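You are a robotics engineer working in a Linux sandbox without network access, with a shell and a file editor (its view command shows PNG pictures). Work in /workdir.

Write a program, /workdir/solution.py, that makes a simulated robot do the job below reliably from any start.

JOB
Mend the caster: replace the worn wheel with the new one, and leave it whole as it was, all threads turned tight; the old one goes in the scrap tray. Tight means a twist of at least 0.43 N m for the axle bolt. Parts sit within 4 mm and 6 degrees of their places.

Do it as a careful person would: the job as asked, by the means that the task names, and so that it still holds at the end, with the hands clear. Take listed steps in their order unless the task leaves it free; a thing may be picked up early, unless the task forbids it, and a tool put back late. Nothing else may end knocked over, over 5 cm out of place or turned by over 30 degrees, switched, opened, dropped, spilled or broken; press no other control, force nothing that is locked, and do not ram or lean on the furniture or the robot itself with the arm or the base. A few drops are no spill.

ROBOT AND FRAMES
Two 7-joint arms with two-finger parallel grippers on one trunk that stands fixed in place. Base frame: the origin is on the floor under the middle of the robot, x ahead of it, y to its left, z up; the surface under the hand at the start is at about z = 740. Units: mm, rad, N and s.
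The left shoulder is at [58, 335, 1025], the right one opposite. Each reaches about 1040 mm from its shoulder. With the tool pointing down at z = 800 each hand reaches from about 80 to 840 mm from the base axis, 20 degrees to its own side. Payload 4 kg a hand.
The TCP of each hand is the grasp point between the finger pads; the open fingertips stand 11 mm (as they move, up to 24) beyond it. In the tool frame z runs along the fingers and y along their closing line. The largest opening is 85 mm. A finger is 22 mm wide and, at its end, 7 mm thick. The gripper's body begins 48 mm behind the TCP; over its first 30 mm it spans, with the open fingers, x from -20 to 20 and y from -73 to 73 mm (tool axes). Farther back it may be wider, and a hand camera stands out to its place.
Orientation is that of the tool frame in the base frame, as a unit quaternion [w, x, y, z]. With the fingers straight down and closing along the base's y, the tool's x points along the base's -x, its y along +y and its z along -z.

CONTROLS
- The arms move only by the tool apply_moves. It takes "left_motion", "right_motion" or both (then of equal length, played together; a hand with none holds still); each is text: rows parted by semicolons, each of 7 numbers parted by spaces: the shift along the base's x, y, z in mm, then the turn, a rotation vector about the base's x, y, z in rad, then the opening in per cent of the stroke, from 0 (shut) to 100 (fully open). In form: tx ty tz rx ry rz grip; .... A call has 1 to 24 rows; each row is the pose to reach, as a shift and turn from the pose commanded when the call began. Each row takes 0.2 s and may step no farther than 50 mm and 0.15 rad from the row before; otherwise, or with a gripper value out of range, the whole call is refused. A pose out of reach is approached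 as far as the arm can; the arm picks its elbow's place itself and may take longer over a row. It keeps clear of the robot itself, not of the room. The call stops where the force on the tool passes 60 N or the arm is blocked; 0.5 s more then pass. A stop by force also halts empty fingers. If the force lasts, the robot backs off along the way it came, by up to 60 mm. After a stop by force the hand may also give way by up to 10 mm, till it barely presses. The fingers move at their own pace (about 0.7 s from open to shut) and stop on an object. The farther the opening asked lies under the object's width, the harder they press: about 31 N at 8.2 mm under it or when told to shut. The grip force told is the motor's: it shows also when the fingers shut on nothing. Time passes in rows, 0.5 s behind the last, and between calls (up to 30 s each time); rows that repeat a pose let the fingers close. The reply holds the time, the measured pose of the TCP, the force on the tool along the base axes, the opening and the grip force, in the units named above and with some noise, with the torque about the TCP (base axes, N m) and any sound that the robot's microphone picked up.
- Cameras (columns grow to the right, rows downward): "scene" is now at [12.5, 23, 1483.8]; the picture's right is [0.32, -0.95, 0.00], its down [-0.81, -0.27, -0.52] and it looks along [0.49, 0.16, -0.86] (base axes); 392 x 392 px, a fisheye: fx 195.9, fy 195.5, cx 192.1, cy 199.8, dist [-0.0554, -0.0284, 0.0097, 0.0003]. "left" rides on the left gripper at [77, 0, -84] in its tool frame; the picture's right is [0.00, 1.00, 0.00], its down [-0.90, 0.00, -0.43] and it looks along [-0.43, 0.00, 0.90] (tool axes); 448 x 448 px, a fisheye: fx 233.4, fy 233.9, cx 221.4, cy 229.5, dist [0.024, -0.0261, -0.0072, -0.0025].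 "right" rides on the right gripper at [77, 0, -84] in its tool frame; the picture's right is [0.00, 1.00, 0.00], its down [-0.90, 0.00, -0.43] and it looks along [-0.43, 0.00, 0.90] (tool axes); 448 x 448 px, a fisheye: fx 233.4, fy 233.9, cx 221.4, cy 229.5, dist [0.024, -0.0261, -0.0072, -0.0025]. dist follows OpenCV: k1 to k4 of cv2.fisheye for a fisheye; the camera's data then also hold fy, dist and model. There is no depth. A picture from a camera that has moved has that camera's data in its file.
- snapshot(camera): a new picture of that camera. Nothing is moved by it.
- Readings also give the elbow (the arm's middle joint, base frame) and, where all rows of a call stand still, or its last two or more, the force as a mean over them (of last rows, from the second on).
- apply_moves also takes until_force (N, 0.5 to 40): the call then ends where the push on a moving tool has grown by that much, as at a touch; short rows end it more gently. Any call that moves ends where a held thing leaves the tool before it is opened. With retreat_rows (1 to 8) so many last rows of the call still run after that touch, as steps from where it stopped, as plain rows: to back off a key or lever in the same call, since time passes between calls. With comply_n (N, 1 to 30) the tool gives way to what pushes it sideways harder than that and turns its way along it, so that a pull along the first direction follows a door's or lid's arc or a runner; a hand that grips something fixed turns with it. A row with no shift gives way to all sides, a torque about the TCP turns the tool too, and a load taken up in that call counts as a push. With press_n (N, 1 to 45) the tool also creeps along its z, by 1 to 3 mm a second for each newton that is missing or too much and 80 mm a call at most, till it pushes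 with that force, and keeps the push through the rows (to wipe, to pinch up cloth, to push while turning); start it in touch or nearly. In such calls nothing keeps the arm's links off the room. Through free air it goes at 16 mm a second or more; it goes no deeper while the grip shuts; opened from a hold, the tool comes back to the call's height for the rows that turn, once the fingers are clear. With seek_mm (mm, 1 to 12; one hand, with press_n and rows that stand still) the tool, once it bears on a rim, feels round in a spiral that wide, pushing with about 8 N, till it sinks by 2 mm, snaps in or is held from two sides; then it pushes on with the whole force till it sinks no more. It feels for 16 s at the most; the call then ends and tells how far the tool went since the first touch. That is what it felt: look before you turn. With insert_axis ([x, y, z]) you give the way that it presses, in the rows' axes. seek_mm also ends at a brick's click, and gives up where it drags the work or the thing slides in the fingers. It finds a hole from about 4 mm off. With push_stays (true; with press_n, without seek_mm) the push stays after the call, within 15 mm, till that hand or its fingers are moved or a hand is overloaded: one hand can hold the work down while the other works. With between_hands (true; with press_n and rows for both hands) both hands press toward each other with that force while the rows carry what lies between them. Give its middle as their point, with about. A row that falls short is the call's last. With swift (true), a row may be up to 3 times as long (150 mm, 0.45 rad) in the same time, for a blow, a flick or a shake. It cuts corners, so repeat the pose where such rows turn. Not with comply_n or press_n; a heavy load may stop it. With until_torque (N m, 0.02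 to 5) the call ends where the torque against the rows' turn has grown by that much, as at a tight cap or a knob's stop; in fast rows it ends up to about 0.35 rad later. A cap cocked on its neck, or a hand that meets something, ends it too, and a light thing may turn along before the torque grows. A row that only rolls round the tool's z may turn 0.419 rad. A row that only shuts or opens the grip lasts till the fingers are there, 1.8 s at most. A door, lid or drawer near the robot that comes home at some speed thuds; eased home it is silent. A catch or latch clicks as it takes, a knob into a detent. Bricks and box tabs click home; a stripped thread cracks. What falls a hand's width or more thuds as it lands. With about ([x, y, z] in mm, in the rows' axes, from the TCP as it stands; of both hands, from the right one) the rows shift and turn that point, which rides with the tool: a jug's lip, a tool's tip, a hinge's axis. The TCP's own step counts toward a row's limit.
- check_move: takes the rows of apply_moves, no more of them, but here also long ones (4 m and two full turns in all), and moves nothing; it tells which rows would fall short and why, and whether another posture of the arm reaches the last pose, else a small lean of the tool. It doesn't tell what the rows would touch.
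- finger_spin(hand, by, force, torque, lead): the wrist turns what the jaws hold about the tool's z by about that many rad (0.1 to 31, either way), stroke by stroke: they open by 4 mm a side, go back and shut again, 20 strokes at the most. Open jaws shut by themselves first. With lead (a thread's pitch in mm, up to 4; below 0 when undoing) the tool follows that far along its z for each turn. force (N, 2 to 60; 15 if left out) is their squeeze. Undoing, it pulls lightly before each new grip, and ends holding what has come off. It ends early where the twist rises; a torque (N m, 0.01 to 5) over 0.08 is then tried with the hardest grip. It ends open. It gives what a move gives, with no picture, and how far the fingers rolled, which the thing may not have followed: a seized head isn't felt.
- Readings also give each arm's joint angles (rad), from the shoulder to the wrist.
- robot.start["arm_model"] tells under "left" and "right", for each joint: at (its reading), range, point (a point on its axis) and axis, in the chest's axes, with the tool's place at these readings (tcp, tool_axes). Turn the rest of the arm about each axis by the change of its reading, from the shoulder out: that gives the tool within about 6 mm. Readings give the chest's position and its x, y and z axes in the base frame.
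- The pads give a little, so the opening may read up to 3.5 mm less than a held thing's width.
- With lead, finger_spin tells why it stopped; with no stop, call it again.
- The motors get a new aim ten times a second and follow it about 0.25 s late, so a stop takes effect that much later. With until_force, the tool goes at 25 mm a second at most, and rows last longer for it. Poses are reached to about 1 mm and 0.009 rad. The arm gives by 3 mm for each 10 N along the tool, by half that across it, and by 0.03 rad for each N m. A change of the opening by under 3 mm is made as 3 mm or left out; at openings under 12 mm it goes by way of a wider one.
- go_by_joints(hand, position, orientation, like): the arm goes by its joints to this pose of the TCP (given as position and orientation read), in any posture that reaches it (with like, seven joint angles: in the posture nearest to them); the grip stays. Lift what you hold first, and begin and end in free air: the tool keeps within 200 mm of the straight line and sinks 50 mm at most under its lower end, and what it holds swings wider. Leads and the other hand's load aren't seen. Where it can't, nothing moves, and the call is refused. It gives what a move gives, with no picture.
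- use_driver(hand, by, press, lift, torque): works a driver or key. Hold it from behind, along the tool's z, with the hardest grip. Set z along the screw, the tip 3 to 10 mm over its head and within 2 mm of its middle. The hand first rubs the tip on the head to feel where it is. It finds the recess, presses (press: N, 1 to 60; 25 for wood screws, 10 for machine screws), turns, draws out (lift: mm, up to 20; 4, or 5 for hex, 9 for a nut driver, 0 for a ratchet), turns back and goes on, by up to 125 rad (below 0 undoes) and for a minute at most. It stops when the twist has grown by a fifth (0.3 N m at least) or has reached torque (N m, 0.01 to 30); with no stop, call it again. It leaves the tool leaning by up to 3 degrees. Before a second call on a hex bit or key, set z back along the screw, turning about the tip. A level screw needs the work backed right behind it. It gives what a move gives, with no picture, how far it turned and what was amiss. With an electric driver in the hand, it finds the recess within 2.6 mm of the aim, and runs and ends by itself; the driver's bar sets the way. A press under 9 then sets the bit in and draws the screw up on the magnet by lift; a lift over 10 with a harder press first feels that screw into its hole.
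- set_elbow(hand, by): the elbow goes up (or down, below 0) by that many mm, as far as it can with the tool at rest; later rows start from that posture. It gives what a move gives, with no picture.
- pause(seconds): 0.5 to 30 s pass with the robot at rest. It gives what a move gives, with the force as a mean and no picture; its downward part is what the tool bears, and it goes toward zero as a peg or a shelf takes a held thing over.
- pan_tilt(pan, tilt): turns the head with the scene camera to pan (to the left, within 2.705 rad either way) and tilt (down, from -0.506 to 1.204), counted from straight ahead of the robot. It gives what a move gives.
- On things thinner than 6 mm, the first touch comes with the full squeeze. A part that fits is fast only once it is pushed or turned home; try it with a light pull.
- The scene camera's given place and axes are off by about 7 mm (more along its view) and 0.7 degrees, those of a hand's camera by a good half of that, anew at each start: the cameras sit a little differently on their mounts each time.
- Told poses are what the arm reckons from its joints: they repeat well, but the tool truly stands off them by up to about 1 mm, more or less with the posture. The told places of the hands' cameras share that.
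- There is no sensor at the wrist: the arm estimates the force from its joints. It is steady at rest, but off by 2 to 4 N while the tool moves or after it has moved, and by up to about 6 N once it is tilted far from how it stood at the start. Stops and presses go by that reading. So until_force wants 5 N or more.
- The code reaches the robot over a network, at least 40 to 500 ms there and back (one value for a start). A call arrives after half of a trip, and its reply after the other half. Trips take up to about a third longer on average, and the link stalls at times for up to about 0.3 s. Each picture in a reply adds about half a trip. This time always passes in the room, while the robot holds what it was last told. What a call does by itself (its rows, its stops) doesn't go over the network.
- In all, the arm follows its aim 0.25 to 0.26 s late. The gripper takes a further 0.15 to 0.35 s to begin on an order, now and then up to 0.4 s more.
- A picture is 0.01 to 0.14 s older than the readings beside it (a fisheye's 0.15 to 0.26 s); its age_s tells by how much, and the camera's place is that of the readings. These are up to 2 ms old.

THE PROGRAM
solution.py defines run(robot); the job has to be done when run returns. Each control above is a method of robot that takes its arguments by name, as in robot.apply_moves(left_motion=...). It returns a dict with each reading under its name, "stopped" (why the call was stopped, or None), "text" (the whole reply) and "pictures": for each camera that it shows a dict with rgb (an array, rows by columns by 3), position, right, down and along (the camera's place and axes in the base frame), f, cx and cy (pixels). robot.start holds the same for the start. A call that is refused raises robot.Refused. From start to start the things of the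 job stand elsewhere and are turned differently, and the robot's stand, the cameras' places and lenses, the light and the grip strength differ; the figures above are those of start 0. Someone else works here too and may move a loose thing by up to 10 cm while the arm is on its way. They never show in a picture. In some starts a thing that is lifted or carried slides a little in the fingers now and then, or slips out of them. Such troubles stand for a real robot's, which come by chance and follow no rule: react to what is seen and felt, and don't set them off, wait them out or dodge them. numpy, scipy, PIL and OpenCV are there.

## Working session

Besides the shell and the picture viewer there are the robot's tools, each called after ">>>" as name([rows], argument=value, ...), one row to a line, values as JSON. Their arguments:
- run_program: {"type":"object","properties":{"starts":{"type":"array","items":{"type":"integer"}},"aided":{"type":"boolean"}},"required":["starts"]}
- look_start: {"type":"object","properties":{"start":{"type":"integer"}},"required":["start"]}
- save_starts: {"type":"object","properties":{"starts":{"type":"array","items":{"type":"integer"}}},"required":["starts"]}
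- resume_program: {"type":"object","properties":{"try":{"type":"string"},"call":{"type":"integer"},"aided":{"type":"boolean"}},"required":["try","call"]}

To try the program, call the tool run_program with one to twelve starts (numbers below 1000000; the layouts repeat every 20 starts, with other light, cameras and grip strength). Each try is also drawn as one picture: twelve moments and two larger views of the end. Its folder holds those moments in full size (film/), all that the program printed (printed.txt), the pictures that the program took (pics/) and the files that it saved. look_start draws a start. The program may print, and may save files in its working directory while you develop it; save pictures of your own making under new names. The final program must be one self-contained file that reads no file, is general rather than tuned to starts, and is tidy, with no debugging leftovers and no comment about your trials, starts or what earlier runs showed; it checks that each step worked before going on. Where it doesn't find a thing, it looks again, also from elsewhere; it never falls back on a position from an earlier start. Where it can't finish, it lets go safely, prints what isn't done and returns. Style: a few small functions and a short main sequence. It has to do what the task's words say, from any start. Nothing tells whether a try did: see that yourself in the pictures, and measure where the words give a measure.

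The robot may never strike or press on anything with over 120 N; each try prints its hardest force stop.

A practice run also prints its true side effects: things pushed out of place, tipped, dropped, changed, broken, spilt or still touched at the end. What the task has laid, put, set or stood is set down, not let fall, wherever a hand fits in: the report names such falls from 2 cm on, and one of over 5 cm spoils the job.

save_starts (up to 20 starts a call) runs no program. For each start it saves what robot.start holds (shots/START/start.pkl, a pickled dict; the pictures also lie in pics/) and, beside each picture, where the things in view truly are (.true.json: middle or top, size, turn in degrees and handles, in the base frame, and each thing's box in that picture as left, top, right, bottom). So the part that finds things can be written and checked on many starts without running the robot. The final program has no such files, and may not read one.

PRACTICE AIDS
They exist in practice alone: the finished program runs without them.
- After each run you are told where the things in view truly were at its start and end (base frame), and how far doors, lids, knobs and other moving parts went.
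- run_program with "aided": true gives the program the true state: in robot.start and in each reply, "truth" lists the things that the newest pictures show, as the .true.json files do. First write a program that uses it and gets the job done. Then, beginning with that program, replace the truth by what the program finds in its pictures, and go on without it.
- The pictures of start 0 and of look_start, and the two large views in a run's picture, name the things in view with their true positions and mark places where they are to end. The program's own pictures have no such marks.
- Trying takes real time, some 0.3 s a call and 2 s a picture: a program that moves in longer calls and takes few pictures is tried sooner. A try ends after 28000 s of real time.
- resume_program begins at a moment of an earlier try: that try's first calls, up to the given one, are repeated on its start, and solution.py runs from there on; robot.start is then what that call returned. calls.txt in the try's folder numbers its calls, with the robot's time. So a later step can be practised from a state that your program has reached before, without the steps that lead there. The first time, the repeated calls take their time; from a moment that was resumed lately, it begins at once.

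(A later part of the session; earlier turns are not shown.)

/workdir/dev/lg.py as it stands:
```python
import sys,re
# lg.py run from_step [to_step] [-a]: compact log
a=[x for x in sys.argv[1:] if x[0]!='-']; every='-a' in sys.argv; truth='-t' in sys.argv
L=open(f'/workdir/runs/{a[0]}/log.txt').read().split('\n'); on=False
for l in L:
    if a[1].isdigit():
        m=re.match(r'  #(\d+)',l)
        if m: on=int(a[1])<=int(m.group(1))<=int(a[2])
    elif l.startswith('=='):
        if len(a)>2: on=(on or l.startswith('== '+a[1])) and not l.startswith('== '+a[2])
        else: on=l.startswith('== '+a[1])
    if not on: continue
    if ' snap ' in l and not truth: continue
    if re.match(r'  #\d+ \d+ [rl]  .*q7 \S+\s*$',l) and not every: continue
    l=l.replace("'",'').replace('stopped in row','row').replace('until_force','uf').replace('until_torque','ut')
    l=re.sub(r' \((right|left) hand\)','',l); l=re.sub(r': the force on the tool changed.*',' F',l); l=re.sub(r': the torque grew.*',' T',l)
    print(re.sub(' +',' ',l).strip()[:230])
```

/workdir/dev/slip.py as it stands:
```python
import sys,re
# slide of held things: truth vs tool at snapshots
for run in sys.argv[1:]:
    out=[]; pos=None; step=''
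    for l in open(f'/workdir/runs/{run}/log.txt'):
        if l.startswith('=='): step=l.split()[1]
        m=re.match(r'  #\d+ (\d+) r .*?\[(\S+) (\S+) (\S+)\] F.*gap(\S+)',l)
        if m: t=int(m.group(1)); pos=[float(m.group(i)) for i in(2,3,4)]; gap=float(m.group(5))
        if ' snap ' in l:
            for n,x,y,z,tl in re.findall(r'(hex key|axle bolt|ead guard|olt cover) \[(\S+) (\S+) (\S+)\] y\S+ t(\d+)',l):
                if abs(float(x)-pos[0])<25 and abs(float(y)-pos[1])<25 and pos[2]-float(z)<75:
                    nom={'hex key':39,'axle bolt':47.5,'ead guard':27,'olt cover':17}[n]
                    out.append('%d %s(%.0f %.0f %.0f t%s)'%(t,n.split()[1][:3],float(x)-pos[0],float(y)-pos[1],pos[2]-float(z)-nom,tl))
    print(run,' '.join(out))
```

>>> run_program(starts=[1,4,18,15,3,5,6,7,8,9], aided=true)

```text
start 1: the program ran to its end; ended at 893 s after 498 calls; force stops 0; side effects: none; picture: runs/035_start1/film.png
truly, at the start (base frame, mm): caster holder middle [416.0, 11.0, 799.0], turned -92.0 degrees; new wheel middle [485.0, -185.0, 809.0], turned -89.0 degrees; thread guard middle [361.0, 13.0, 834.0], turned -92.0 degrees; bolt cover middle [361.0, 13.0, 863.0], turned -92.0 degrees; worn wheel middle [361.0, 13.0, 826.0], turned -92.0 degrees; scrap tray top [460.0, 280.0, 744.0], turned -90.0 degrees; scrap tray middle [460.0, 280.0, 760.0], turned -90.0 degrees; hex key middle [474.0, -333.0, 804.0], turned -114.0 degrees; wheel stand middle [485.0, -185.0, 770.0], turned -89.0 degrees; tool block middle [496.0, -332.0, 765.0], turned -114.0 degrees; leaflet middle [719.0, -10.0, 873.0], turned -73.0 degrees
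truly, at the end (base frame, mm): caster holder middle [416.0, 11.0, 799.0], turned -92.0 degrees; new wheel middle [361.0, 13.0, 826.0], turned -59.0 degrees; thread guard middle [362.0, 13.0, 834.0], turned -76.0 degrees; bolt cover middle [361.0, 13.0, 863.0], turned -93.0 degrees; worn wheel middle [448.0, 251.0, 758.0], turned -52.0 degrees; scrap tray top [459.0, 278.0, 744.0], turned -90.0 degrees; tool block middle [496.0, -333.0, 765.0], turned -114.0 degrees; hex key middle [294.0, -419.0, 749.0], turned 35.0 degrees
t594 centre_new_wheel: the new wheel is not centred in the fork
t819 return_key: it slipped out of the fingers
t893 end

start 4: the program ran to its end; ended at 452 s after 226 calls; force stops 0; side effects: none; picture: runs/035_start4/film.png
truly, at the start (base frame, mm): caster holder middle [470.0, 69.0, 799.0], turned -64.0 degrees; new wheel middle [300.0, -121.0, 809.0], turned -105.0 degrees; thread guard middle [421.0, 45.0, 834.0], turned -64.0 degrees; bolt cover middle [421.0, 45.0, 863.0], turned -64.0 degrees; worn wheel middle [421.0, 45.0, 826.0], turned -64.0 degrees; scrap tray top [410.0, 280.0, 744.0], turned -90.0 degrees; wheel stand middle [300.0, -121.0, 770.0], turned -105.0 degrees; hex key middle [437.0, -368.0, 804.0], turned -110.0 degrees; scrap tray middle [410.0, 280.0, 760.0], turned -90.0 degrees; leaflet middle [730.0, 14.0, 873.0], turned -85.0 degrees; tool block middle [459.0, -366.0, 765.0], turned -110.0 degrees
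truly, at the end (base frame, mm): caster holder middle [470.0, 69.0, 799.0], turned -64.0 degrees; new wheel middle [299.0, -121.0, 809.0], turned -105.0 degrees; thread guard middle [298.0, -121.0, 817.0], turned -43.0 degrees; axle bolt middle [495.0, -351.0, 783.0], turned 148.0 degrees; bolt cover middle [432.0, -163.0, 749.0], turned -86.0 degrees; worn wheel middle [372.0, 270.0, 758.0], turned -31.0 degrees; scrap tray top [394.0, 276.0, 744.0], turned -90.0 degrees; wheel stand middle [299.0, -121.0, 770.0], turned -105.0 degrees; hex key middle [438.0, -368.0, 804.0], turned -109.0 degrees; scrap tray middle [394.0, 276.0, 760.0], turned -90.0 degrees; tool block middle [460.0, -366.0, 765.0], turned -110.0 degrees
t366 fit_new_wheel: a pose is out of reach
t395 fit_new_wheel: a pose is out of reach
t423 fit_new_wheel: a pose is out of reach
t452 fit_new_wheel: a pose is out of reach
t452 ion.py", line 204, in travel
    self.move((start, self.axes), *halfway, (end, axes), (position, axes))
    ~~~~~~~~~^^^^^^^^^^^^^^^^^^^^^^^^^^^^^^^^^^^^^^^^^^^^^^^^^^^^^^^^^^^^^
  File "solution.py", line 161, in move
    expect(np.linalg.norm(self.position - poses[-1][0]) < 12, 'a pose is out of reach')
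    ~~~~~~^^^^^^^^^^^^^^^^^^^^^^^^^^^^^^^^^^^^^^^^^^^^^^^^^^^^^^^^^^^^^^^^^^^^^^^^^^^^^
  File "solution.py", line 38, in expect
    raise Miss(message)
<run_path>.Miss: a pose is out of reach

t452 end

start 18: the program ran to its end; ended at 476 s after 280 calls; force stops 0; side effects: none; picture: runs/035_start18/film.png
truly, at the start (base frame, mm): caster holder middle [657.0, -58.0, 799.0], turned -75.0 degrees; new wheel middle [712.0, -235.0, 809.0], turned -104.0 degrees; thread guard middle [604.0, -73.0, 834.0], turned -75.0 degrees; bolt cover middle [604.0, -73.0, 863.0], turned -75.0 degrees; worn wheel middle [604.0, -73.0, 826.0], turned -75.0 degrees; scrap tray top [610.0, 180.0, 744.0], turned -90.0 degrees; hex key middle [716.0, -411.0, 804.0], turned -92.0 degrees; scrap tray middle [610.0, 180.0, 760.0], turned -90.0 degrees; wheel stand middle [712.0, -235.0, 770.0], turned -104.0 degrees
truly, at the end (base frame, mm): caster holder middle [657.0, -58.0, 799.0], turned -75.0 degrees; new wheel middle [605.0, -72.0, 826.0], turned -74.0 degrees; thread guard middle [604.0, -73.0, 834.0], turned -41.0 degrees; axle bolt middle [736.0, -376.0, 794.0], turned 87.0 degrees; bolt cover middle [596.0, -248.0, 749.0], turned -91.0 degrees; worn wheel middle [582.0, 160.0, 758.0], turned -46.0 degrees; scrap tray top [603.0, 176.0, 744.0], turned -90.0 degrees; hex key middle [714.0, -411.0, 804.0], turned -74.0 degrees; tool block middle [736.0, -402.0, 765.0], turned -92.0 degrees; wheel stand middle [712.0, -235.0, 770.0], turned -104.0 degrees; leaflet middle [937.0, 33.0, 873.0], turned -97.0 degrees
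t438 put_bolt_in: the fingers did not get hold of the bolt
t451 put_bolt_in: the fingers did not get hold of the bolt
t463 put_bolt_in: the fingers did not get hold of the bolt
t476 put_bolt_in: the fingers did not get hold of the bolt
t476  45)
    ~~~~~~~~~^^^^^^^^^^^^^^^^^^^^^^^^^^^^^^^^^^^^^^^^^^^^^^^^^^^^^^^^^^^^^^^^^^^^^^^^^^^^^
  File "solution.py", line 239, in pick
    self.grasp(width, name)
    ~~~~~~~~~~^^^^^^^^^^^^^
  File "solution.py", line 188, in grasp
    expect(self.holding, f'the fingers did not get hold of the {name}')
    ~~~~~~^^^^^^^^^^^^^^^^^^^^^^^^^^^^^^^^^^^^^^^^^^^^^^^^^^^^^^^^^^^^^
  File "solution.py", line 38, in expect
    raise Miss(message)
<run_path>.Miss: the fingers did not get hold of the bolt

t476 end

start 15: the program ran to its end; ended at 774 s after 407 calls; force stops 0; side effects: none; picture: runs/035_start15/film.png
truly, at the start (base frame, mm): caster holder middle [538.0, -89.0, 799.0], turned -106.0 degrees; new wheel middle [318.0, -163.0, 809.0], turned -99.0 degrees; thread guard middle [485.0, -74.0, 834.0], turned -106.0 degrees; bolt cover middle [485.0, -74.0, 863.0], turned -106.0 degrees; worn wheel middle [485.0, -74.0, 826.0], turned -106.0 degrees; scrap tray top [460.0, 180.0, 744.0], turned -90.0 degrees; hex key middle [564.0, -447.0, 804.0], turned -104.0 degrees; scrap tray middle [460.0, 180.0, 760.0], turned -90.0 degrees; tool block middle [586.0, -443.0, 765.0], turned -104.0 degrees; wheel stand middle [318.0, -163.0, 770.0], turned -99.0 degrees; leaflet middle [778.0, -20.0, 873.0], turned -94.0 degrees
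truly, at the end (base frame, mm): caster holder middle [537.0, -90.0, 799.0], turned -106.0 degrees; new wheel middle [485.0, -74.0, 826.0], turned -75.0 degrees; thread guard middle [484.0, -74.0, 834.0], turned -71.0 degrees; bolt cover middle [484.0, -75.0, 863.0], turned -107.0 degrees; worn wheel middle [425.0, 180.0, 758.0], turned -75.0 degrees; scrap tray top [446.0, 180.0, 744.0], turned -90.0 degrees; hex key middle [564.0, -446.0, 804.0], turned -103.0 degrees
t774 end

start 3: the program ran to its end; ended at 695 s after 353 calls; force stops 0; side effects: none; picture: runs/035_start3/film.png
truly, at the start (base frame, mm): caster holder middle [606.0, 6.0, 799.0], turned -117.0 degrees; new wheel middle [528.0, -197.0, 809.0], turned -68.0 degrees; thread guard middle [557.0, 31.0, 834.0], turned -117.0 degrees; bolt cover middle [557.0, 31.0, 863.0], turned -117.0 degrees; worn wheel middle [557.0, 31.0, 826.0], turned -117.0 degrees; scrap tray top [560.0, 280.0, 744.0], turned -90.0 degrees; wheel stand middle [528.0, -197.0, 770.0], turned -68.0 degrees; scrap tray middle [560.0, 280.0, 760.0], turned -90.0 degrees; hex key middle [644.0, -408.0, 804.0], turned -86.0 degrees; tool block middle [663.0, -397.0, 765.0], turned -86.0 degrees; leaflet middle [872.0, -40.0, 873.0], turned -86.0 degrees
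truly, at the end (base frame, mm): caster holder middle [606.0, 6.0, 799.0], turned -117.0 degrees; new wheel middle [558.0, 31.0, 826.0], turned -34.0 degrees; thread guard middle [557.0, 31.0, 834.0], turned -87.0 degrees; bolt cover middle [558.0, 31.0, 863.0], turned -118.0 degrees; worn wheel middle [544.0, 254.0, 758.0], turned -83.0 degrees; scrap tray top [560.0, 280.0, 744.0], turned -90.0 degrees; hex key middle [645.0, -410.0, 804.0], turned -85.0 degrees
t411 fit_new_wheel: the new wheel does not go into the fork
t695 end

start 5: the program ran to its end; ended at 705 s after 328 calls; force stops 0; side effects: caster fork is still touched; picture: runs/035_start5/film.png
truly, at the start (base frame, mm): caster holder middle [615.0, -107.0, 799.0], turned -89.0 degrees; new wheel middle [512.0, -294.0, 809.0], turned -99.0 degrees; thread guard middle [560.0, -108.0, 834.0], turned -89.0 degrees; bolt cover middle [560.0, -108.0, 863.0], turned -89.0 degrees; worn wheel middle [560.0, -108.0, 826.0], turned -89.0 degrees; scrap tray top [560.0, 180.0, 744.0], turned -90.0 degrees; wheel stand middle [512.0, -294.0, 770.0], turned -99.0 degrees; scrap tray middle [560.0, 180.0, 760.0], turned -90.0 degrees; hex key middle [637.0, -452.0, 804.0], turned -93.0 degrees; tool block middle [658.0, -443.0, 765.0], turned -93.0 degrees
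truly, at the end (base frame, mm): caster holder middle [507.0, -187.0, 799.0], turned 173.0 degrees; new wheel middle [582.0, -336.0, 809.0], turned -132.0 degrees; thread guard middle [583.0, -336.0, 817.0], turned 166.0 degrees; axle bolt middle [689.0, -420.0, 783.0], turned -161.0 degrees; bolt cover middle [655.0, -278.0, 749.0], turned -113.0 degrees; worn wheel middle [549.0, 162.0, 758.0], turned -133.0 degrees; scrap tray top [561.0, 181.0, 744.0], turned -90.0 degrees; wheel stand middle [582.0, -337.0, 770.0], turned -132.0 degrees; hex key middle [638.0, -452.0, 804.0], turned -94.0 degrees; tool block middle [658.0, -443.0, 765.0], turned -93.0 degrees; leaflet middle [857.0, -163.0, 873.0], turned -92.0 degrees; scrap tray middle [561.0, 181.0, 760.0], turned -90.0 degrees
t595 fit_new_wheel: the fingers met something before the new wheel
t631 fit_new_wheel: the fingers met something before the new wheel
t668 fit_new_wheel: the fingers met something before the new wheel
t705 fit_new_wheel: the fingers met something before the new wheel
t705 ine 821, in attempt
    return step()
  File "solution.py", line 780, in fit_new_wheel
    self.carry.take('new wheel')
    ~~~~~~~~~~~~~~~^^^^^^^^^^^^^
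  File "solution.py", line 456, in take
    expect(not self.arm.touch(*grip, 8), f'the fingers met something before the {name}')
    ~~~~~~^^^^^^^^^^^^^^^^^^^^^^^^^^^^^^^^^^^^^^^^^^^^^^^^^^^^^^^^^^^^^^^^^^^^^^^^^^^^^^
  File "solution.py", line 38, in expect
    raise Miss(message)
<run_path>.Miss: the fingers met something before the new wheel

t705 end

start 6: the program ran to its end; ended at 922 s after 473 calls; force stops 0; side effects: none; picture: runs/035_start6/film.png
truly, at the start (base frame, mm): caster holder middle [527.0, -31.0, 799.0], turned -119.0 degrees; new wheel middle [495.0, -239.0, 809.0], turned -75.0 degrees; thread guard middle [479.0, -5.0, 834.0], turned -119.0 degrees; bolt cover middle [479.0, -5.0, 863.0], turned -119.0 degrees; worn wheel middle [479.0, -5.0, 826.0], turned -119.0 degrees; scrap tray top [560.0, 230.0, 744.0], turned -90.0 degrees; hex key middle [550.0, -430.0, 804.0], turned -113.0 degrees; wheel stand middle [495.0, -239.0, 770.0], turned -75.0 degrees; tool block middle [573.0, -428.0, 765.0], turned -113.0 degrees; scrap tray middle [560.0, 230.0, 760.0], turned -90.0 degrees
truly, at the end (base frame, mm): caster holder middle [527.0, -32.0, 799.0], turned -118.0 degrees; new wheel middle [479.0, -6.0, 826.0], turned -30.0 degrees; thread guard middle [478.0, -6.0, 834.0], turned -85.0 degrees; bolt cover middle [478.0, -5.0, 863.0], turned -120.0 degrees; worn wheel middle [545.0, 207.0, 758.0], turned -89.0 degrees; scrap tray top [560.0, 230.0, 744.0], turned -90.0 degrees; hex key middle [551.0, -430.0, 804.0], turned -111.0 degrees
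t922 end

start 7: the program ran to its end; ended at 661 s after 336 calls; force stops 0; side effects: none; picture: runs/035_start7/film.png
truly, at the start (base frame, mm): caster holder middle [596.0, 12.0, 799.0], turned -119.0 degrees; new wheel middle [625.0, -210.0, 809.0], turned -113.0 degrees; thread guard middle [548.0, 38.0, 834.0], turned -119.0 degrees; bolt cover middle [548.0, 38.0, 863.0], turned -119.0 degrees; worn wheel middle [548.0, 38.0, 826.0], turned -119.0 degrees; scrap tray top [560.0, 280.0, 744.0], turned -90.0 degrees; scrap tray middle [560.0, 280.0, 760.0], turned -90.0 degrees; wheel stand middle [625.0, -210.0, 770.0], turned -113.0 degrees
truly, at the end (base frame, mm): caster holder middle [596.0, 11.0, 799.0], turned -119.0 degrees; new wheel middle [548.0, 37.0, 826.0], turned -88.0 degrees; thread guard middle [548.0, 37.0, 834.0], turned -105.0 degrees; bolt cover middle [547.0, 38.0, 863.0], turned -120.0 degrees; worn wheel middle [547.0, 255.0, 758.0], turned -78.0 degrees; scrap tray top [560.0, 280.0, 744.0], turned -90.0 degrees
t661 end

start 8: the program ran to its end; ended at 725 s after 426 calls; force stops 0; side effects: caster bolt is still touched; picture: runs/035_start8/film.png
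truly, at the start (base frame, mm): caster holder middle [511.0, 5.0, 799.0], turned -87.0 degrees; new wheel middle [625.0, -202.0, 809.0], turned -97.0 degrees; thread guard middle [456.0, 1.0, 834.0], turned -87.0 degrees; bolt cover middle [456.0, 1.0, 863.0], turned -87.0 degrees; worn wheel middle [456.0, 1.0, 826.0], turned -87.0 degrees; scrap tray top [560.0, 280.0, 744.0], turned -90.0 degrees; wheel stand middle [625.0, -202.0, 770.0], turned -97.0 degrees; hex key middle [698.0, -347.0, 804.0], turned -101.0 degrees; scrap tray middle [560.0, 280.0, 760.0], turned -90.0 degrees
truly, at the end (base frame, mm): caster holder middle [511.0, 5.0, 799.0], turned -87.0 degrees; new wheel middle [457.0, 3.0, 826.0], turned -91.0 degrees; thread guard middle [456.0, 3.0, 834.0], turned -83.0 degrees; axle bolt middle [741.0, -309.0, 796.0], turned 94.0 degrees; bolt cover middle [509.0, -168.0, 749.0], turned -106.0 degrees; worn wheel middle [542.0, 255.0, 758.0], turned -58.0 degrees; scrap tray top [560.0, 280.0, 744.0], turned -90.0 degrees; hex key middle [699.0, -345.0, 804.0], turned -101.0 degrees; tool block middle [719.0, -340.0, 765.0], turned -101.0 degrees; wheel stand middle [625.0, -202.0, 770.0], turned -97.0 degrees; leaflet middle [845.0, -40.0, 873.0], turned -85.0 degrees
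t290 park_bolt: it does not go into its hole
t316 park_bolt: it does not go into its hole
t566 centre_new_wheel: the new wheel is not centred in the fork
t636 centre_new_wheel: the new wheel is not centred in the fork
t681 put_bolt_in: the fingers did not get hold of the bolt
t696 put_bolt_in: the fingers did not get hold of the bolt
t710 put_bolt_in: the fingers did not get hold of the bolt
t725 put_bolt_in: the fingers did not get hold of the bolt
t725  45)
    ~~~~~~~~~^^^^^^^^^^^^^^^^^^^^^^^^^^^^^^^^^^^^^^^^^^^^^^^^^^^^^^^^^^^^^^^^^^^^^^^^^^^^^
  File "solution.py", line 239, in pick
    self.grasp(width, name)
    ~~~~~~~~~~^^^^^^^^^^^^^
  File "solution.py", line 188, in grasp
    expect(self.holding, f'the fingers did not get hold of the {name}')
    ~~~~~~^^^^^^^^^^^^^^^^^^^^^^^^^^^^^^^^^^^^^^^^^^^^^^^^^^^^^^^^^^^^^
  File "solution.py", line 38, in expect
    raise Miss(message)
<run_path>.Miss: the fingers did not get hold of the bolt

t725 end

start 9: the program ran to its end; ended at 723 s after 398 calls; force stops 0; side effects: none; picture: runs/035_start9/film.png
truly, at the start (base frame, mm): caster holder middle [523.0, -7.0, 799.0], turned -97.0 degrees; new wheel middle [557.0, -176.0, 809.0], turned -90.0 degrees; thread guard middle [468.0, 0.0, 834.0], turned -97.0 degrees; bolt cover middle [468.0, 0.0, 863.0], turned -97.0 degrees; worn wheel middle [468.0, 0.0, 826.0], turned -97.0 degrees; scrap tray top [460.0, 230.0, 744.0], turned -90.0 degrees; wheel stand middle [557.0, -176.0, 770.0], turned -90.0 degrees; hex key middle [480.0, -422.0, 804.0], turned -125.0 degrees; scrap tray middle [460.0, 230.0, 760.0], turned -90.0 degrees; leaflet middle [788.0, -119.0, 873.0], turned -90.0 degrees; tool block middle [502.0, -425.0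, 765.0], turned -125.0 degrees
truly, at the end (base frame, mm): caster holder middle [522.0, -7.0, 799.0], turned -97.0 degrees; new wheel middle [468.0, 0.0, 826.0], turned -62.0 degrees; thread guard middle [467.0, 0.0, 834.0], turned -69.0 degrees; bolt cover middle [468.0, -1.0, 863.0], turned -89.0 degrees; worn wheel middle [448.0, 203.0, 758.0], turned -58.0 degrees; scrap tray top [460.0, 229.0, 744.0], turned -90.0 degrees; hex key middle [480.0, -421.0, 804.0], turned -124.0 degrees; tool block middle [502.0, -425.0, 765.0], turned -125.0 degrees
t662 put_cover_on: the fingers did not get hold of the cover
t723 end
```

```bash
cd /workdir; python dev/slip.py 035_start{1,4,18,15,3,5,6,7,8,9}; grep -h -o "heard=.*" runs/035_*/log.txt | sort | uniq -c; for s in 1 18 8 5; do grep -H "heard=" runs/035_start$s/log.txt | cut -c10-110,200-; done | grep -v -E "pop|snap"; echo S1; grep -B8 -A3 -m1 'slipped' runs/035_start1/log.txt | cut -c1-130; echo S18; python dev/lg.py 035_start18 park_bolt -a | tail -9; echo S8;  python dev/lg.py 035_start8 park_bolt | cut -c1-200
```

```text
035_start1 86 key(0 -0 -1 t1) 108 key(-0 0 -1 t1) 130 key(-0 0 3 t0) 171 key(-0 0 2 t1) 238 key(0 -0 7 t0) 260 key(-0 1 13 t0) 303 key(-0 0 13 t1) 344 bol(-0 0 0 t1) 415 gua(-1 0 2 t1) 642 bol(1 0 -6 t1) 672 key(0 -0 1 t1) 731 key(0 -0 5 t0) 791 key(-0 0 7 t0) 850 cov(-1 -0 -0 t0)
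035_start4 90 key(0 0 -0 t0) 202 key(0 1 -0 t0) 243 bol(-1 2 1 t1) 335 gua(1 1 0 t0)
035_start18 93 key(-1 -0 -0 t0) 201 key(-0 1 -0 t0) 238 bol(0 -0 1 t0) 309 gua(0 0 2 t0)
035_start15 97 key(-1 -0 0 t0) 120 key(-0 -0 1 t0) 143 key(-0 -0 0 t0) 200 key(-0 -0 0 t0) 306 key(-1 -0 -0 t0) 346 bol(-0 0 -0 t0) 432 gua(-0 -0 2 t0) 532 bol(0 -0 -5 t1) 564 key(0 0 1 t0) 621 key(1 1 0 t1) 703 key(0 0 0 t1) 733 cov(1 1 0 t0)
035_start3 102 key(-0 1 1 t0) 213 key(-0 1 0 t0) 253 bol(0 0 1 t0) 325 gua(1 1 0 t1) 488 bol(-0 1 -4 t1) 522 key(-0 2 -1 t1) 623 key(-0 2 0 t0) 653 cov(-0 1 0 t0)
035_start5 114 key(-1 -1 1 t1) 118 key(-1 -0 1 t1) 182 key(0 -0 1 t1) 228 key(1 -1 1 t0) 326 key(0 -1 1 t0) 375 key(2 1 1 t0) 409 key(0 -1 1 t1) 456 bol(1 -1 0 t1) 536 gua(1 -0 1 t0)
035_start6 98 key(1 -0 1 t0) 244 key(2 0 1 t0) 285 key(1 0 1 t0) 308 key(1 1 1 t0) 330 key(1 1 1 t1) 353 key(2 -0 0 t0) 416 key(1 -0 0 t1) 456 bol(-0 -1 -0 t0) 528 gua(0 -0 2 t0) 700 bol(-0 -0 -6 t1) 733 key(-0 -1 -0 t1) 849 key(-0 0 -1 t0) 877 cov(1 -1 0 t0)
035_start7 86 key(-0 0 0 t1) 177 key(-1 0 -0 t1) 216 bol(0 0 0 t0) 285 gua(0 0 0 t1) 421 bol(1 -0 -7 t0) 452 key(1 1 -1 t1) 589 key(0 1 -1 t0) 620 cov(0 0 -0 t1)
035_start8 84 key(0 -1 0 t0) 226 key(-0 1 0 t0) 266 bol(-1 0 1 t0) 294 bol(-3 0 -3 t4) 320 bol(-4 1 -6 t8) 394 gua(-0 -0 1 t2)
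035_start9 92 key(-1 -1 -1 t1) 196 key(0 0 0 t0) 232 bol(-0 1 0 t0) 296 gua(0 0 0 t1) 453 bol(-1 -1 -6 t1) 495 key(-0 -1 0 t1) 569 key(-0 -0 0 t1) 611 key(-0 0 0 t1) 641 key(-0 0 0 t0) 682 cov(0 1 -1 t0)
     10 heard=pop
      6 heard=snap
      2 heard=thud
start1/log.txt:  #459 819 r  [385.9 -221.8 1005.6] F[0 -1 1] tz0.04 gap0.0 q7 0.19  stopped in row 15
start1/log.txt:  #460 820 r  [385.9 -221.5 1005.7] F[1 -1 2] tz0.06 gap16.1 q7 0.19   heard=thud
start1/log.txt:  #493 886 r  [361.4 12.2 895.5] F[-4 -10 41] tz0.01 gap0.0 q7 -0.55 {'press_n': 42}  
S1
  #453 810 r  [361.3 12.8 961.9] F[0 -1 -3] tz0.55 gap18.0 q7 1.20   
  #454 811 r  [361.2 12.9 961.9] F[0 -1 -2] tz0.99 gap18.5 q7 1.18   
  #455 812 r  [361.4 12.8 962.2] F[1 -2 1] tz-0.14 gap18.0 q7 1.24   
  #456 813 r  [361.3 12.9 962.3] F[0 -1 3] tz-0.07 gap18.0 q7 1.28   
  #457 814 r  [361.3 12.9 974.4] F[1 -1 2] tz-0.06 gap18.0 q7 1.29 {'until_force': 7}  
  #458 815 r  [361.4 12.6 1004.2] F[3 -2 2] tz-0.16 gap18.0 q7 1.32   
== return_key 815
  #459 819 r  [385.9 -221.8 1005.6] F[0 -1 1] tz0.04 gap0.0 q7 0.19  stopped in row 15 (right hand): the held thing left the tool;
!! return_key: it slipped out of the fingers
  #460 820 r  [385.9 -221.5 1005.7] F[1 -1 2] tz0.06 gap16.1 q7 0.19   heard=thud
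  #461 821 l  [380.0 468.6 1175.0] F[-3 1 1] tz0.01 gap46.3 q7 0.01   
  #462 824 r  [397.0 -337.0 1005.8] F[0 0 2] tz-0.16 gap16.1 q7 -0.28   
S18
#132 238 r [690.5 -372.7 965.6] F[-1 0 0] tz0.02 gap13.2 q7 -0.13
see hole for the bolt [766.5 -378.8 790.0] y87 g-0.9 m0.94 s1.00
#135 241 r [767.8 -378.6 892.5] F[-0 0 1] tz-0.05 gap12.7 q7 -0.04
#136 242 r [764.8 -380.1 885.8] F[1 1 0] tz-0.05 gap12.7 q7 -0.04
#137 244 r [766.9 -378.3 892.1] F[-0 0 -1] tz-0.12 gap12.7 q7 -0.04
#138 246 r [767.5 -378.6 864.4] F[-1 0 0] tz-0.01 gap12.7 q7 -0.05 {uf: 5} row 10 F
#139 255 r [765.2 -378.1 815.0] F[-0 0 1] tz0.14 gap12.7 q7 -0.03 {press_n: 6, seek_mm: 4} row 3: it sank and bears again, or is held from two sides; the com
#140 256 r [765.3 -378.1 815.0] F[-0 0 1] tz0.12 gap28.3 q7 -0.03
#141 257 r [765.6 -378.1 844.2] F[-1 0 0] tz-0.02 gap28.3 q7 -0.00
S8
== park_bolt 249
see caster [456.2 3.0 854.0] y183 g0.4 m0.91 s1.00
#133 258 r [456.2 3.2 879.5] F[1 -0 2] tz-0.13 gap31.2 q7 -0.51 {uf: 8}
#135 261 r [456.3 3.0 900.0] F[2 -0 -1] tz-0.17 gap12.8 q7 -0.48 {uf: 10}
see hole for the bolt [753.5 -320.3 790.0] y79 g-0.4 m1.00 s1.00
#142 273 r [753.5 -320.1 872.9] F[-2 0 2] tz-0.15 gap12.8 q7 -0.16 {uf: 5} row 7 F
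#143 290 r [753.7 -323.5 869.6] F[2 2 5] tz-0.14 gap12.8 q7 -0.16 {press_n: 6, seek_mm: 4}
!! park_bolt: it does not go into its hole
see hole for the bolt [753.4 -320.4 790.0] y79 g-0.5 m1.00 s1.00
#150 299 r [754.1 -320.3 869.7] F[-0 0 3] tz-0.26 gap12.8 q7 -0.15 {uf: 5} row 8 F
#151 316 r [758.4 -319.4 866.6] F[1 2 7] tz-0.25 gap12.8 q7 -0.14 {press_n: 6, seek_mm: 4}
!! park_bolt: it does not go into its hole
see hole for the bolt [753.5 -320.2 790.0] y80 g-0.4 m1.00 s1.00
#158 326 r [753.5 -320.3 866.8] F[1 1 0] tz-0.11 gap12.8 q7 -0.14 {uf: 5} row 8 F
#159 339 r [750.4 -322.7 856.1] F[0 1 1] tz-0.09 gap12.8 q7 -0.13 {press_n: 6, seek_mm: 4} row 3: it sank and bears again, or is held from two sides; the com
```

```bash
cd /workdir && cat mk.sh && wc -l src/*.py && cat src/a_base.py src/b_arm.py
```

```text
cd /workdir; cat src/*.py > solution.py; [ "$1" = final ] || cat dev/wrap.py >> solution.py; python -m pyflakes solution.py 2>/dev/null; python -c "import ast;ast.parse(open('solution.py').read())"; wc -l solution.py
  109 src/a_base.py
  157 src/b_arm.py
  134 src/c_see.py
   59 src/d_rim.py
  380 src/e_job.py
  839 total
"""Replaces the worn wheel of a caster.

The right hand does all work from above and all the looking. The wheels are too wide for
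the jaws, so they are carried by the rim in a level grip, by whichever arm has room for it.
"""
from collections import namedtuple

import cv2
import numpy as np
from scipy.ndimage import gaussian_filter1d
from scipy.optimize import least_squares
from scipy.spatial.transform import Rotation

# Heights in the base frame and sizes of the parts, in mm.
TABLE = 740
TRAY_FLOOR, TRAY_RIM = TABLE + 4, TABLE + 40
BLOCK_TOP, KEY_TOP = TABLE + 50, TABLE + 120
STAND_WHEEL, FORK_WHEEL = TABLE + 69, TABLE + 86
FORK_TOP, COVER_TOP = TABLE + 114, TABLE + 132
HALF_WHEEL, DISC_RADIUS = 14, 38.4
KEY_LENGTH, BOLT_LENGTH = 112, 70
FINGERTIP = 24
BENCH = np.array([500.0, -80.0, TABLE])
CAMERA = np.array([77.0, 0.0, -84.0])
UP = np.array([0.0, 0.0, 1.0])


class Miss(Exception):
    """A step did not have the effect that it should have."""


class Dropped(Miss):
    """The held thing has left the fingers."""


def expect(condition, message):
    if not condition:
        raise Miss(message)


# ---------------------------------------------------------------- geometry

def unit(v):
    return v / np.linalg.norm(v)


def heading(azimuth):
    return np.array([np.cos(azimuth), np.sin(azimuth), 0.0])


def azimuth_of(v):
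    return np.arctan2(v[1], v[0])


def wrap(angle):
    return (angle + np.pi) % (2 * np.pi) - np.pi


def at(point, z):
    return np.array([point[0], point[1], z], float)


def apart(a, b):
    return np.hypot(a[0] - b[0], a[1] - b[1])


def cross(a, b):
    return np.array([a[1] * b[2] - a[2] * b[1], a[2] * b[0] - a[0] * b[2], a[0] * b[1] - a[1] * b[0]])


def turned(rotation_vector):
    return Rotation.from_rotvec(rotation_vector).as_matrix()


def frame(z, x):
    z = unit(z)
    x = unit(x - z * (x @ z))
    return np.array([x, cross(z, x), z]).T


def down(azimuth):
    """Fingers straight down, the camera standing out toward the azimuth."""
    return frame(-UP, heading(azimuth))


def shoulder(side):
    return np.array([60.0, 330.0 if side == 'left' else -330.0, 1025.0])


def euler_zyz(m):
    return np.arctan2(m[1, 2], m[0, 2]), np.arccos(np.clip(m[2, 2], -1, 1)), np.arctan2(m[2, 1], -m[2, 0])


def posture(side, position, axes):
    """Joint angles, elbow and wrist for a tool pose, with the elbow at its highest."""
    upper, fore, hand = 420.8, 314.4, 309.5
    wrist = position - hand * axes[:, 2]
    line = unit(wrist - shoulder(side))
    span = np.clip(np.linalg.norm(wrist - shoulder(side)), 120, upper + fore - 0.1)
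    along = (upper ** 2 - fore ** 2 + span ** 2) / (2 * span)
    arm = along * line + np.sqrt(upper ** 2 - along ** 2) * unit(UP - line * line[2])
    forearm = span * line - arm
    a1, a2, a3 = euler_zyz(frame(arm, forearm))
    a5, a6, a7 = euler_zyz(frame(forearm, -arm).T @ axes * [-1, -1, 1])
    s = 1 if side == 'left' else -1
    joints = np.array([-s * a1, a2, s * a3, np.arccos(unit(arm) @ unit(forearm)), s * a5, a6, s * a7])
    return joints, shoulder(side) + arm, wrist


# ---------------------------------------------------------------- moving

class Arm:
    """One arm, with its newest readings."""

    def __init__(self, robot, side):
        self.robot, self.side, self.reply = robot, side, robot.start
        self.opening = self.read('finger_gap')
        self.holding = False
        self.camera_error, self.camera_gain = np.zeros(6), np.ones(3)

    def read(self, name):
        return self.reply[f'{self.side}_{name}']

    @property
    def position(self):
        return np.array(self.read('position'), float)

    @property
    def axes(self):
        return Rotation.from_quat(np.roll(self.read('orientation'), -1)).as_matrix()

    def rows(self, steps, **options):
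        """Plays rows of shift and turn; tells whether the call was stopped."""
        grip = min(100.0, self.opening / 0.85)
        text = '; '.join(' '.join(f'{v:.4f}' for v in (*step, grip)) for step in steps)
        self.reply = self.robot.apply_moves(**{f'{self.side}_motion': text}, **options)
        if self.holding and (self.read('finger_gap') < 4 or 'left the tool' in (self.reply['stopped'] or '')):
            self.holding = False
            raise Dropped('it slipped out of the fingers')
        return bool(self.reply['stopped'])

    def follow(self, poses, step=45, **options):
        """Goes through the poses in straight lines; tells whether it was stopped on the way."""
        path = [(self.position, self.axes)]
        for position, axes in poses:
            start, start_axes = path[-1]
            turn = Rotation.from_matrix(axes @ start_axes.T).as_rotvec()
            count = int(max(np.linalg.norm(position - start) / step, np.linalg.norm(turn) / 0.14)) + 1
            path += [(start + (position - start) * t, turned(turn * t) @ start_axes)
                     for t in np.arange(1, count + 1) / count]
        for first in range(0, len(path) - 1, 24):
            (start, start_axes), *part = path[first:first + 25]
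            steps = [(*(p - start), *Rotation.from_matrix(a @ start_axes.T).as_rotvec()) for p, a in part]
            if self.rows(steps, **options):
                return True
        return False

    def move(self, *poses, step=45, **options):
        stopped = self.follow(poses, step, **options)
        expect(not stopped, 'the hand met something on its way')
        expect(np.linalg.norm(self.position - poses[-1][0]) < 12, 'a pose is out of reach')

    def settle(self, position, axes):
        """Takes out what is left of the error in the pose."""
        for _ in range(2):
            if np.linalg.norm(self.position - position) > 0.8:
                self.move((position, axes))

    def shift(self, offset, **options):
        self.move((self.position + offset, self.axes), **options)

    def touch(self, position, axes, force=5):
        """Goes slowly toward the position; tells whether it met something."""
        return self.follow([(position, axes)], step=4, until_force=force)

    def roll(self, angle, step=0.4, **options):
        """Turns about the vertical, the fingers pointing down."""
        turns = np.linspace(0, angle, int(abs(angle) / step) + 2)[1:]
        return self.rows([(0, 0, 0, 0, 0, turn) for turn in turns], **options)

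    def open(self, gap):
        self.holding, self.opening = False, gap
        self.rows([np.zeros(6)])

    def grasp(self, width, name):
        self.open(0)
        self.holding = abs(self.read('finger_gap') - width) < 4
        expect(self.holding, f'the fingers did not get hold of the {name}')

    def within_reach(self, position):
        """The position, drawn in toward the shoulder till the hand can point down there."""
        while np.linalg.norm(position + UP * 310 - shoulder(self.side)) > 722:
            position = position - heading(self.outward(position)) * 2
        return position

    def travel(self, position, axes):
        """Goes up to a clear height, across and down, turning the way that the wrist allows."""
        height = max(TABLE + 185, position[2])
        start = self.within_reach(at(self.position, max(self.position[2], height)))
        end = self.within_reach(at(position, height))
        middle = (start + end) / 2
        twists = [wrap(azimuth_of(a[:, 0]) - self.outward(p)) for p, a in ((start, self.axes), (end, axes))]
        halfway = [(middle, down(self.outward(middle) + np.mean(twists)))] if max(np.abs(twists)) > 1 else []
        self.move((start, self.axes), *halfway, (end, axes), (position, axes))

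    def swing(self, position, axes):
        """Goes to a pose in free air by the joints, ending with the elbow up."""
        try:
            self.reply = self.robot.go_by_joints(
                hand=self.side, position=position.tolist(),
                orientation=np.roll(Rotation.from_matrix(axes).as_quat(), 1).tolist(),
                like=posture(self.side, position, axes)[0].tolist())
        except self.robot.Refused:
            self.travel(position, axes)
            self.reply = self.robot.set_elbow(hand=self.side, by=300)
        expect(np.linalg.norm(self.position - position) < 12, 'a pose is out of reach')

    def outward(self, point):
        return azimuth_of(point - shoulder(self.side))

    def park(self):
        position = shoulder(self.side) * [1, 1.42, 1] + [320, 0, 150]
        self.swing(position, down(self.outward(position)))

    def look(self, point, distance, azimuth=None):
        """Takes a picture from straight above the point, or from as near to that as the arm reaches."""
        axes = down(self.outward(point) if azimuth is None else azimuth)
        self.travel(self.within_reach(point + UP * distance - axes @ CAMERA), axes)
        self.reply = self.robot.pause(seconds=0.5)
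        picture = self.robot.snapshot(camera=self.side)['pictures'][self.side]
        return View(picture, self.camera_error, self.camera_gain)

    def pick(self, position, axes, width, name, lift):
        """Takes a thing from above and draws it out of its seat."""
        self.open(width + 18)
        self.travel(position - 35 * axes[:, 2], axes)
        self.settle(position - 35 * axes[:, 2], axes)
        expect(not self.touch(position, axes, 8), f'the fingers met something above the {name}')
        self.grasp(width, name)
        return not self.touch(position - lift * axes[:, 2], axes, 10)

    def insert(self, place, axes, rim, seat):
        """Lowers the held thing into a hole, feeling for it if need be; rim and seat are heights of the tool."""
        self.travel(at(place, rim + 18), axes)
        self.settle(at(place, rim + 18), axes)
        self.touch(at(place, seat - 2), axes)
        if self.position[2] > (seat + 3 * rim) / 4:
            self.rows([np.zeros(6)] * 3, press_n=6, seek_mm=4)
        expect(self.position[2] < (seat + 3 * rim) / 4, 'it does not go into its hole')

    def release(self):
        self.open(self.read('finger_gap') + 16)
        self.shift(-40 * self.axes[:, 2])

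    def back_off(self):
        """Gets clear of the work after a miss. Only what is rightly held stays in the fingers."""
        upright = self.axes[2, 2] < -0.9
        if not self.holding:
            self.open(max(self.opening, self.read('finger_gap') + 16 * (self.opening == 0)))
        if self.position[2] < TABLE + 240 and (upright or not self.holding):
            self.follow([(self.position - 40 * self.axes[:, 2], self.axes)], step=20)
        if not upright and not self.holding:
            self.follow([(at(self.position, TABLE + 240), self.axes)])
            self.park()
```

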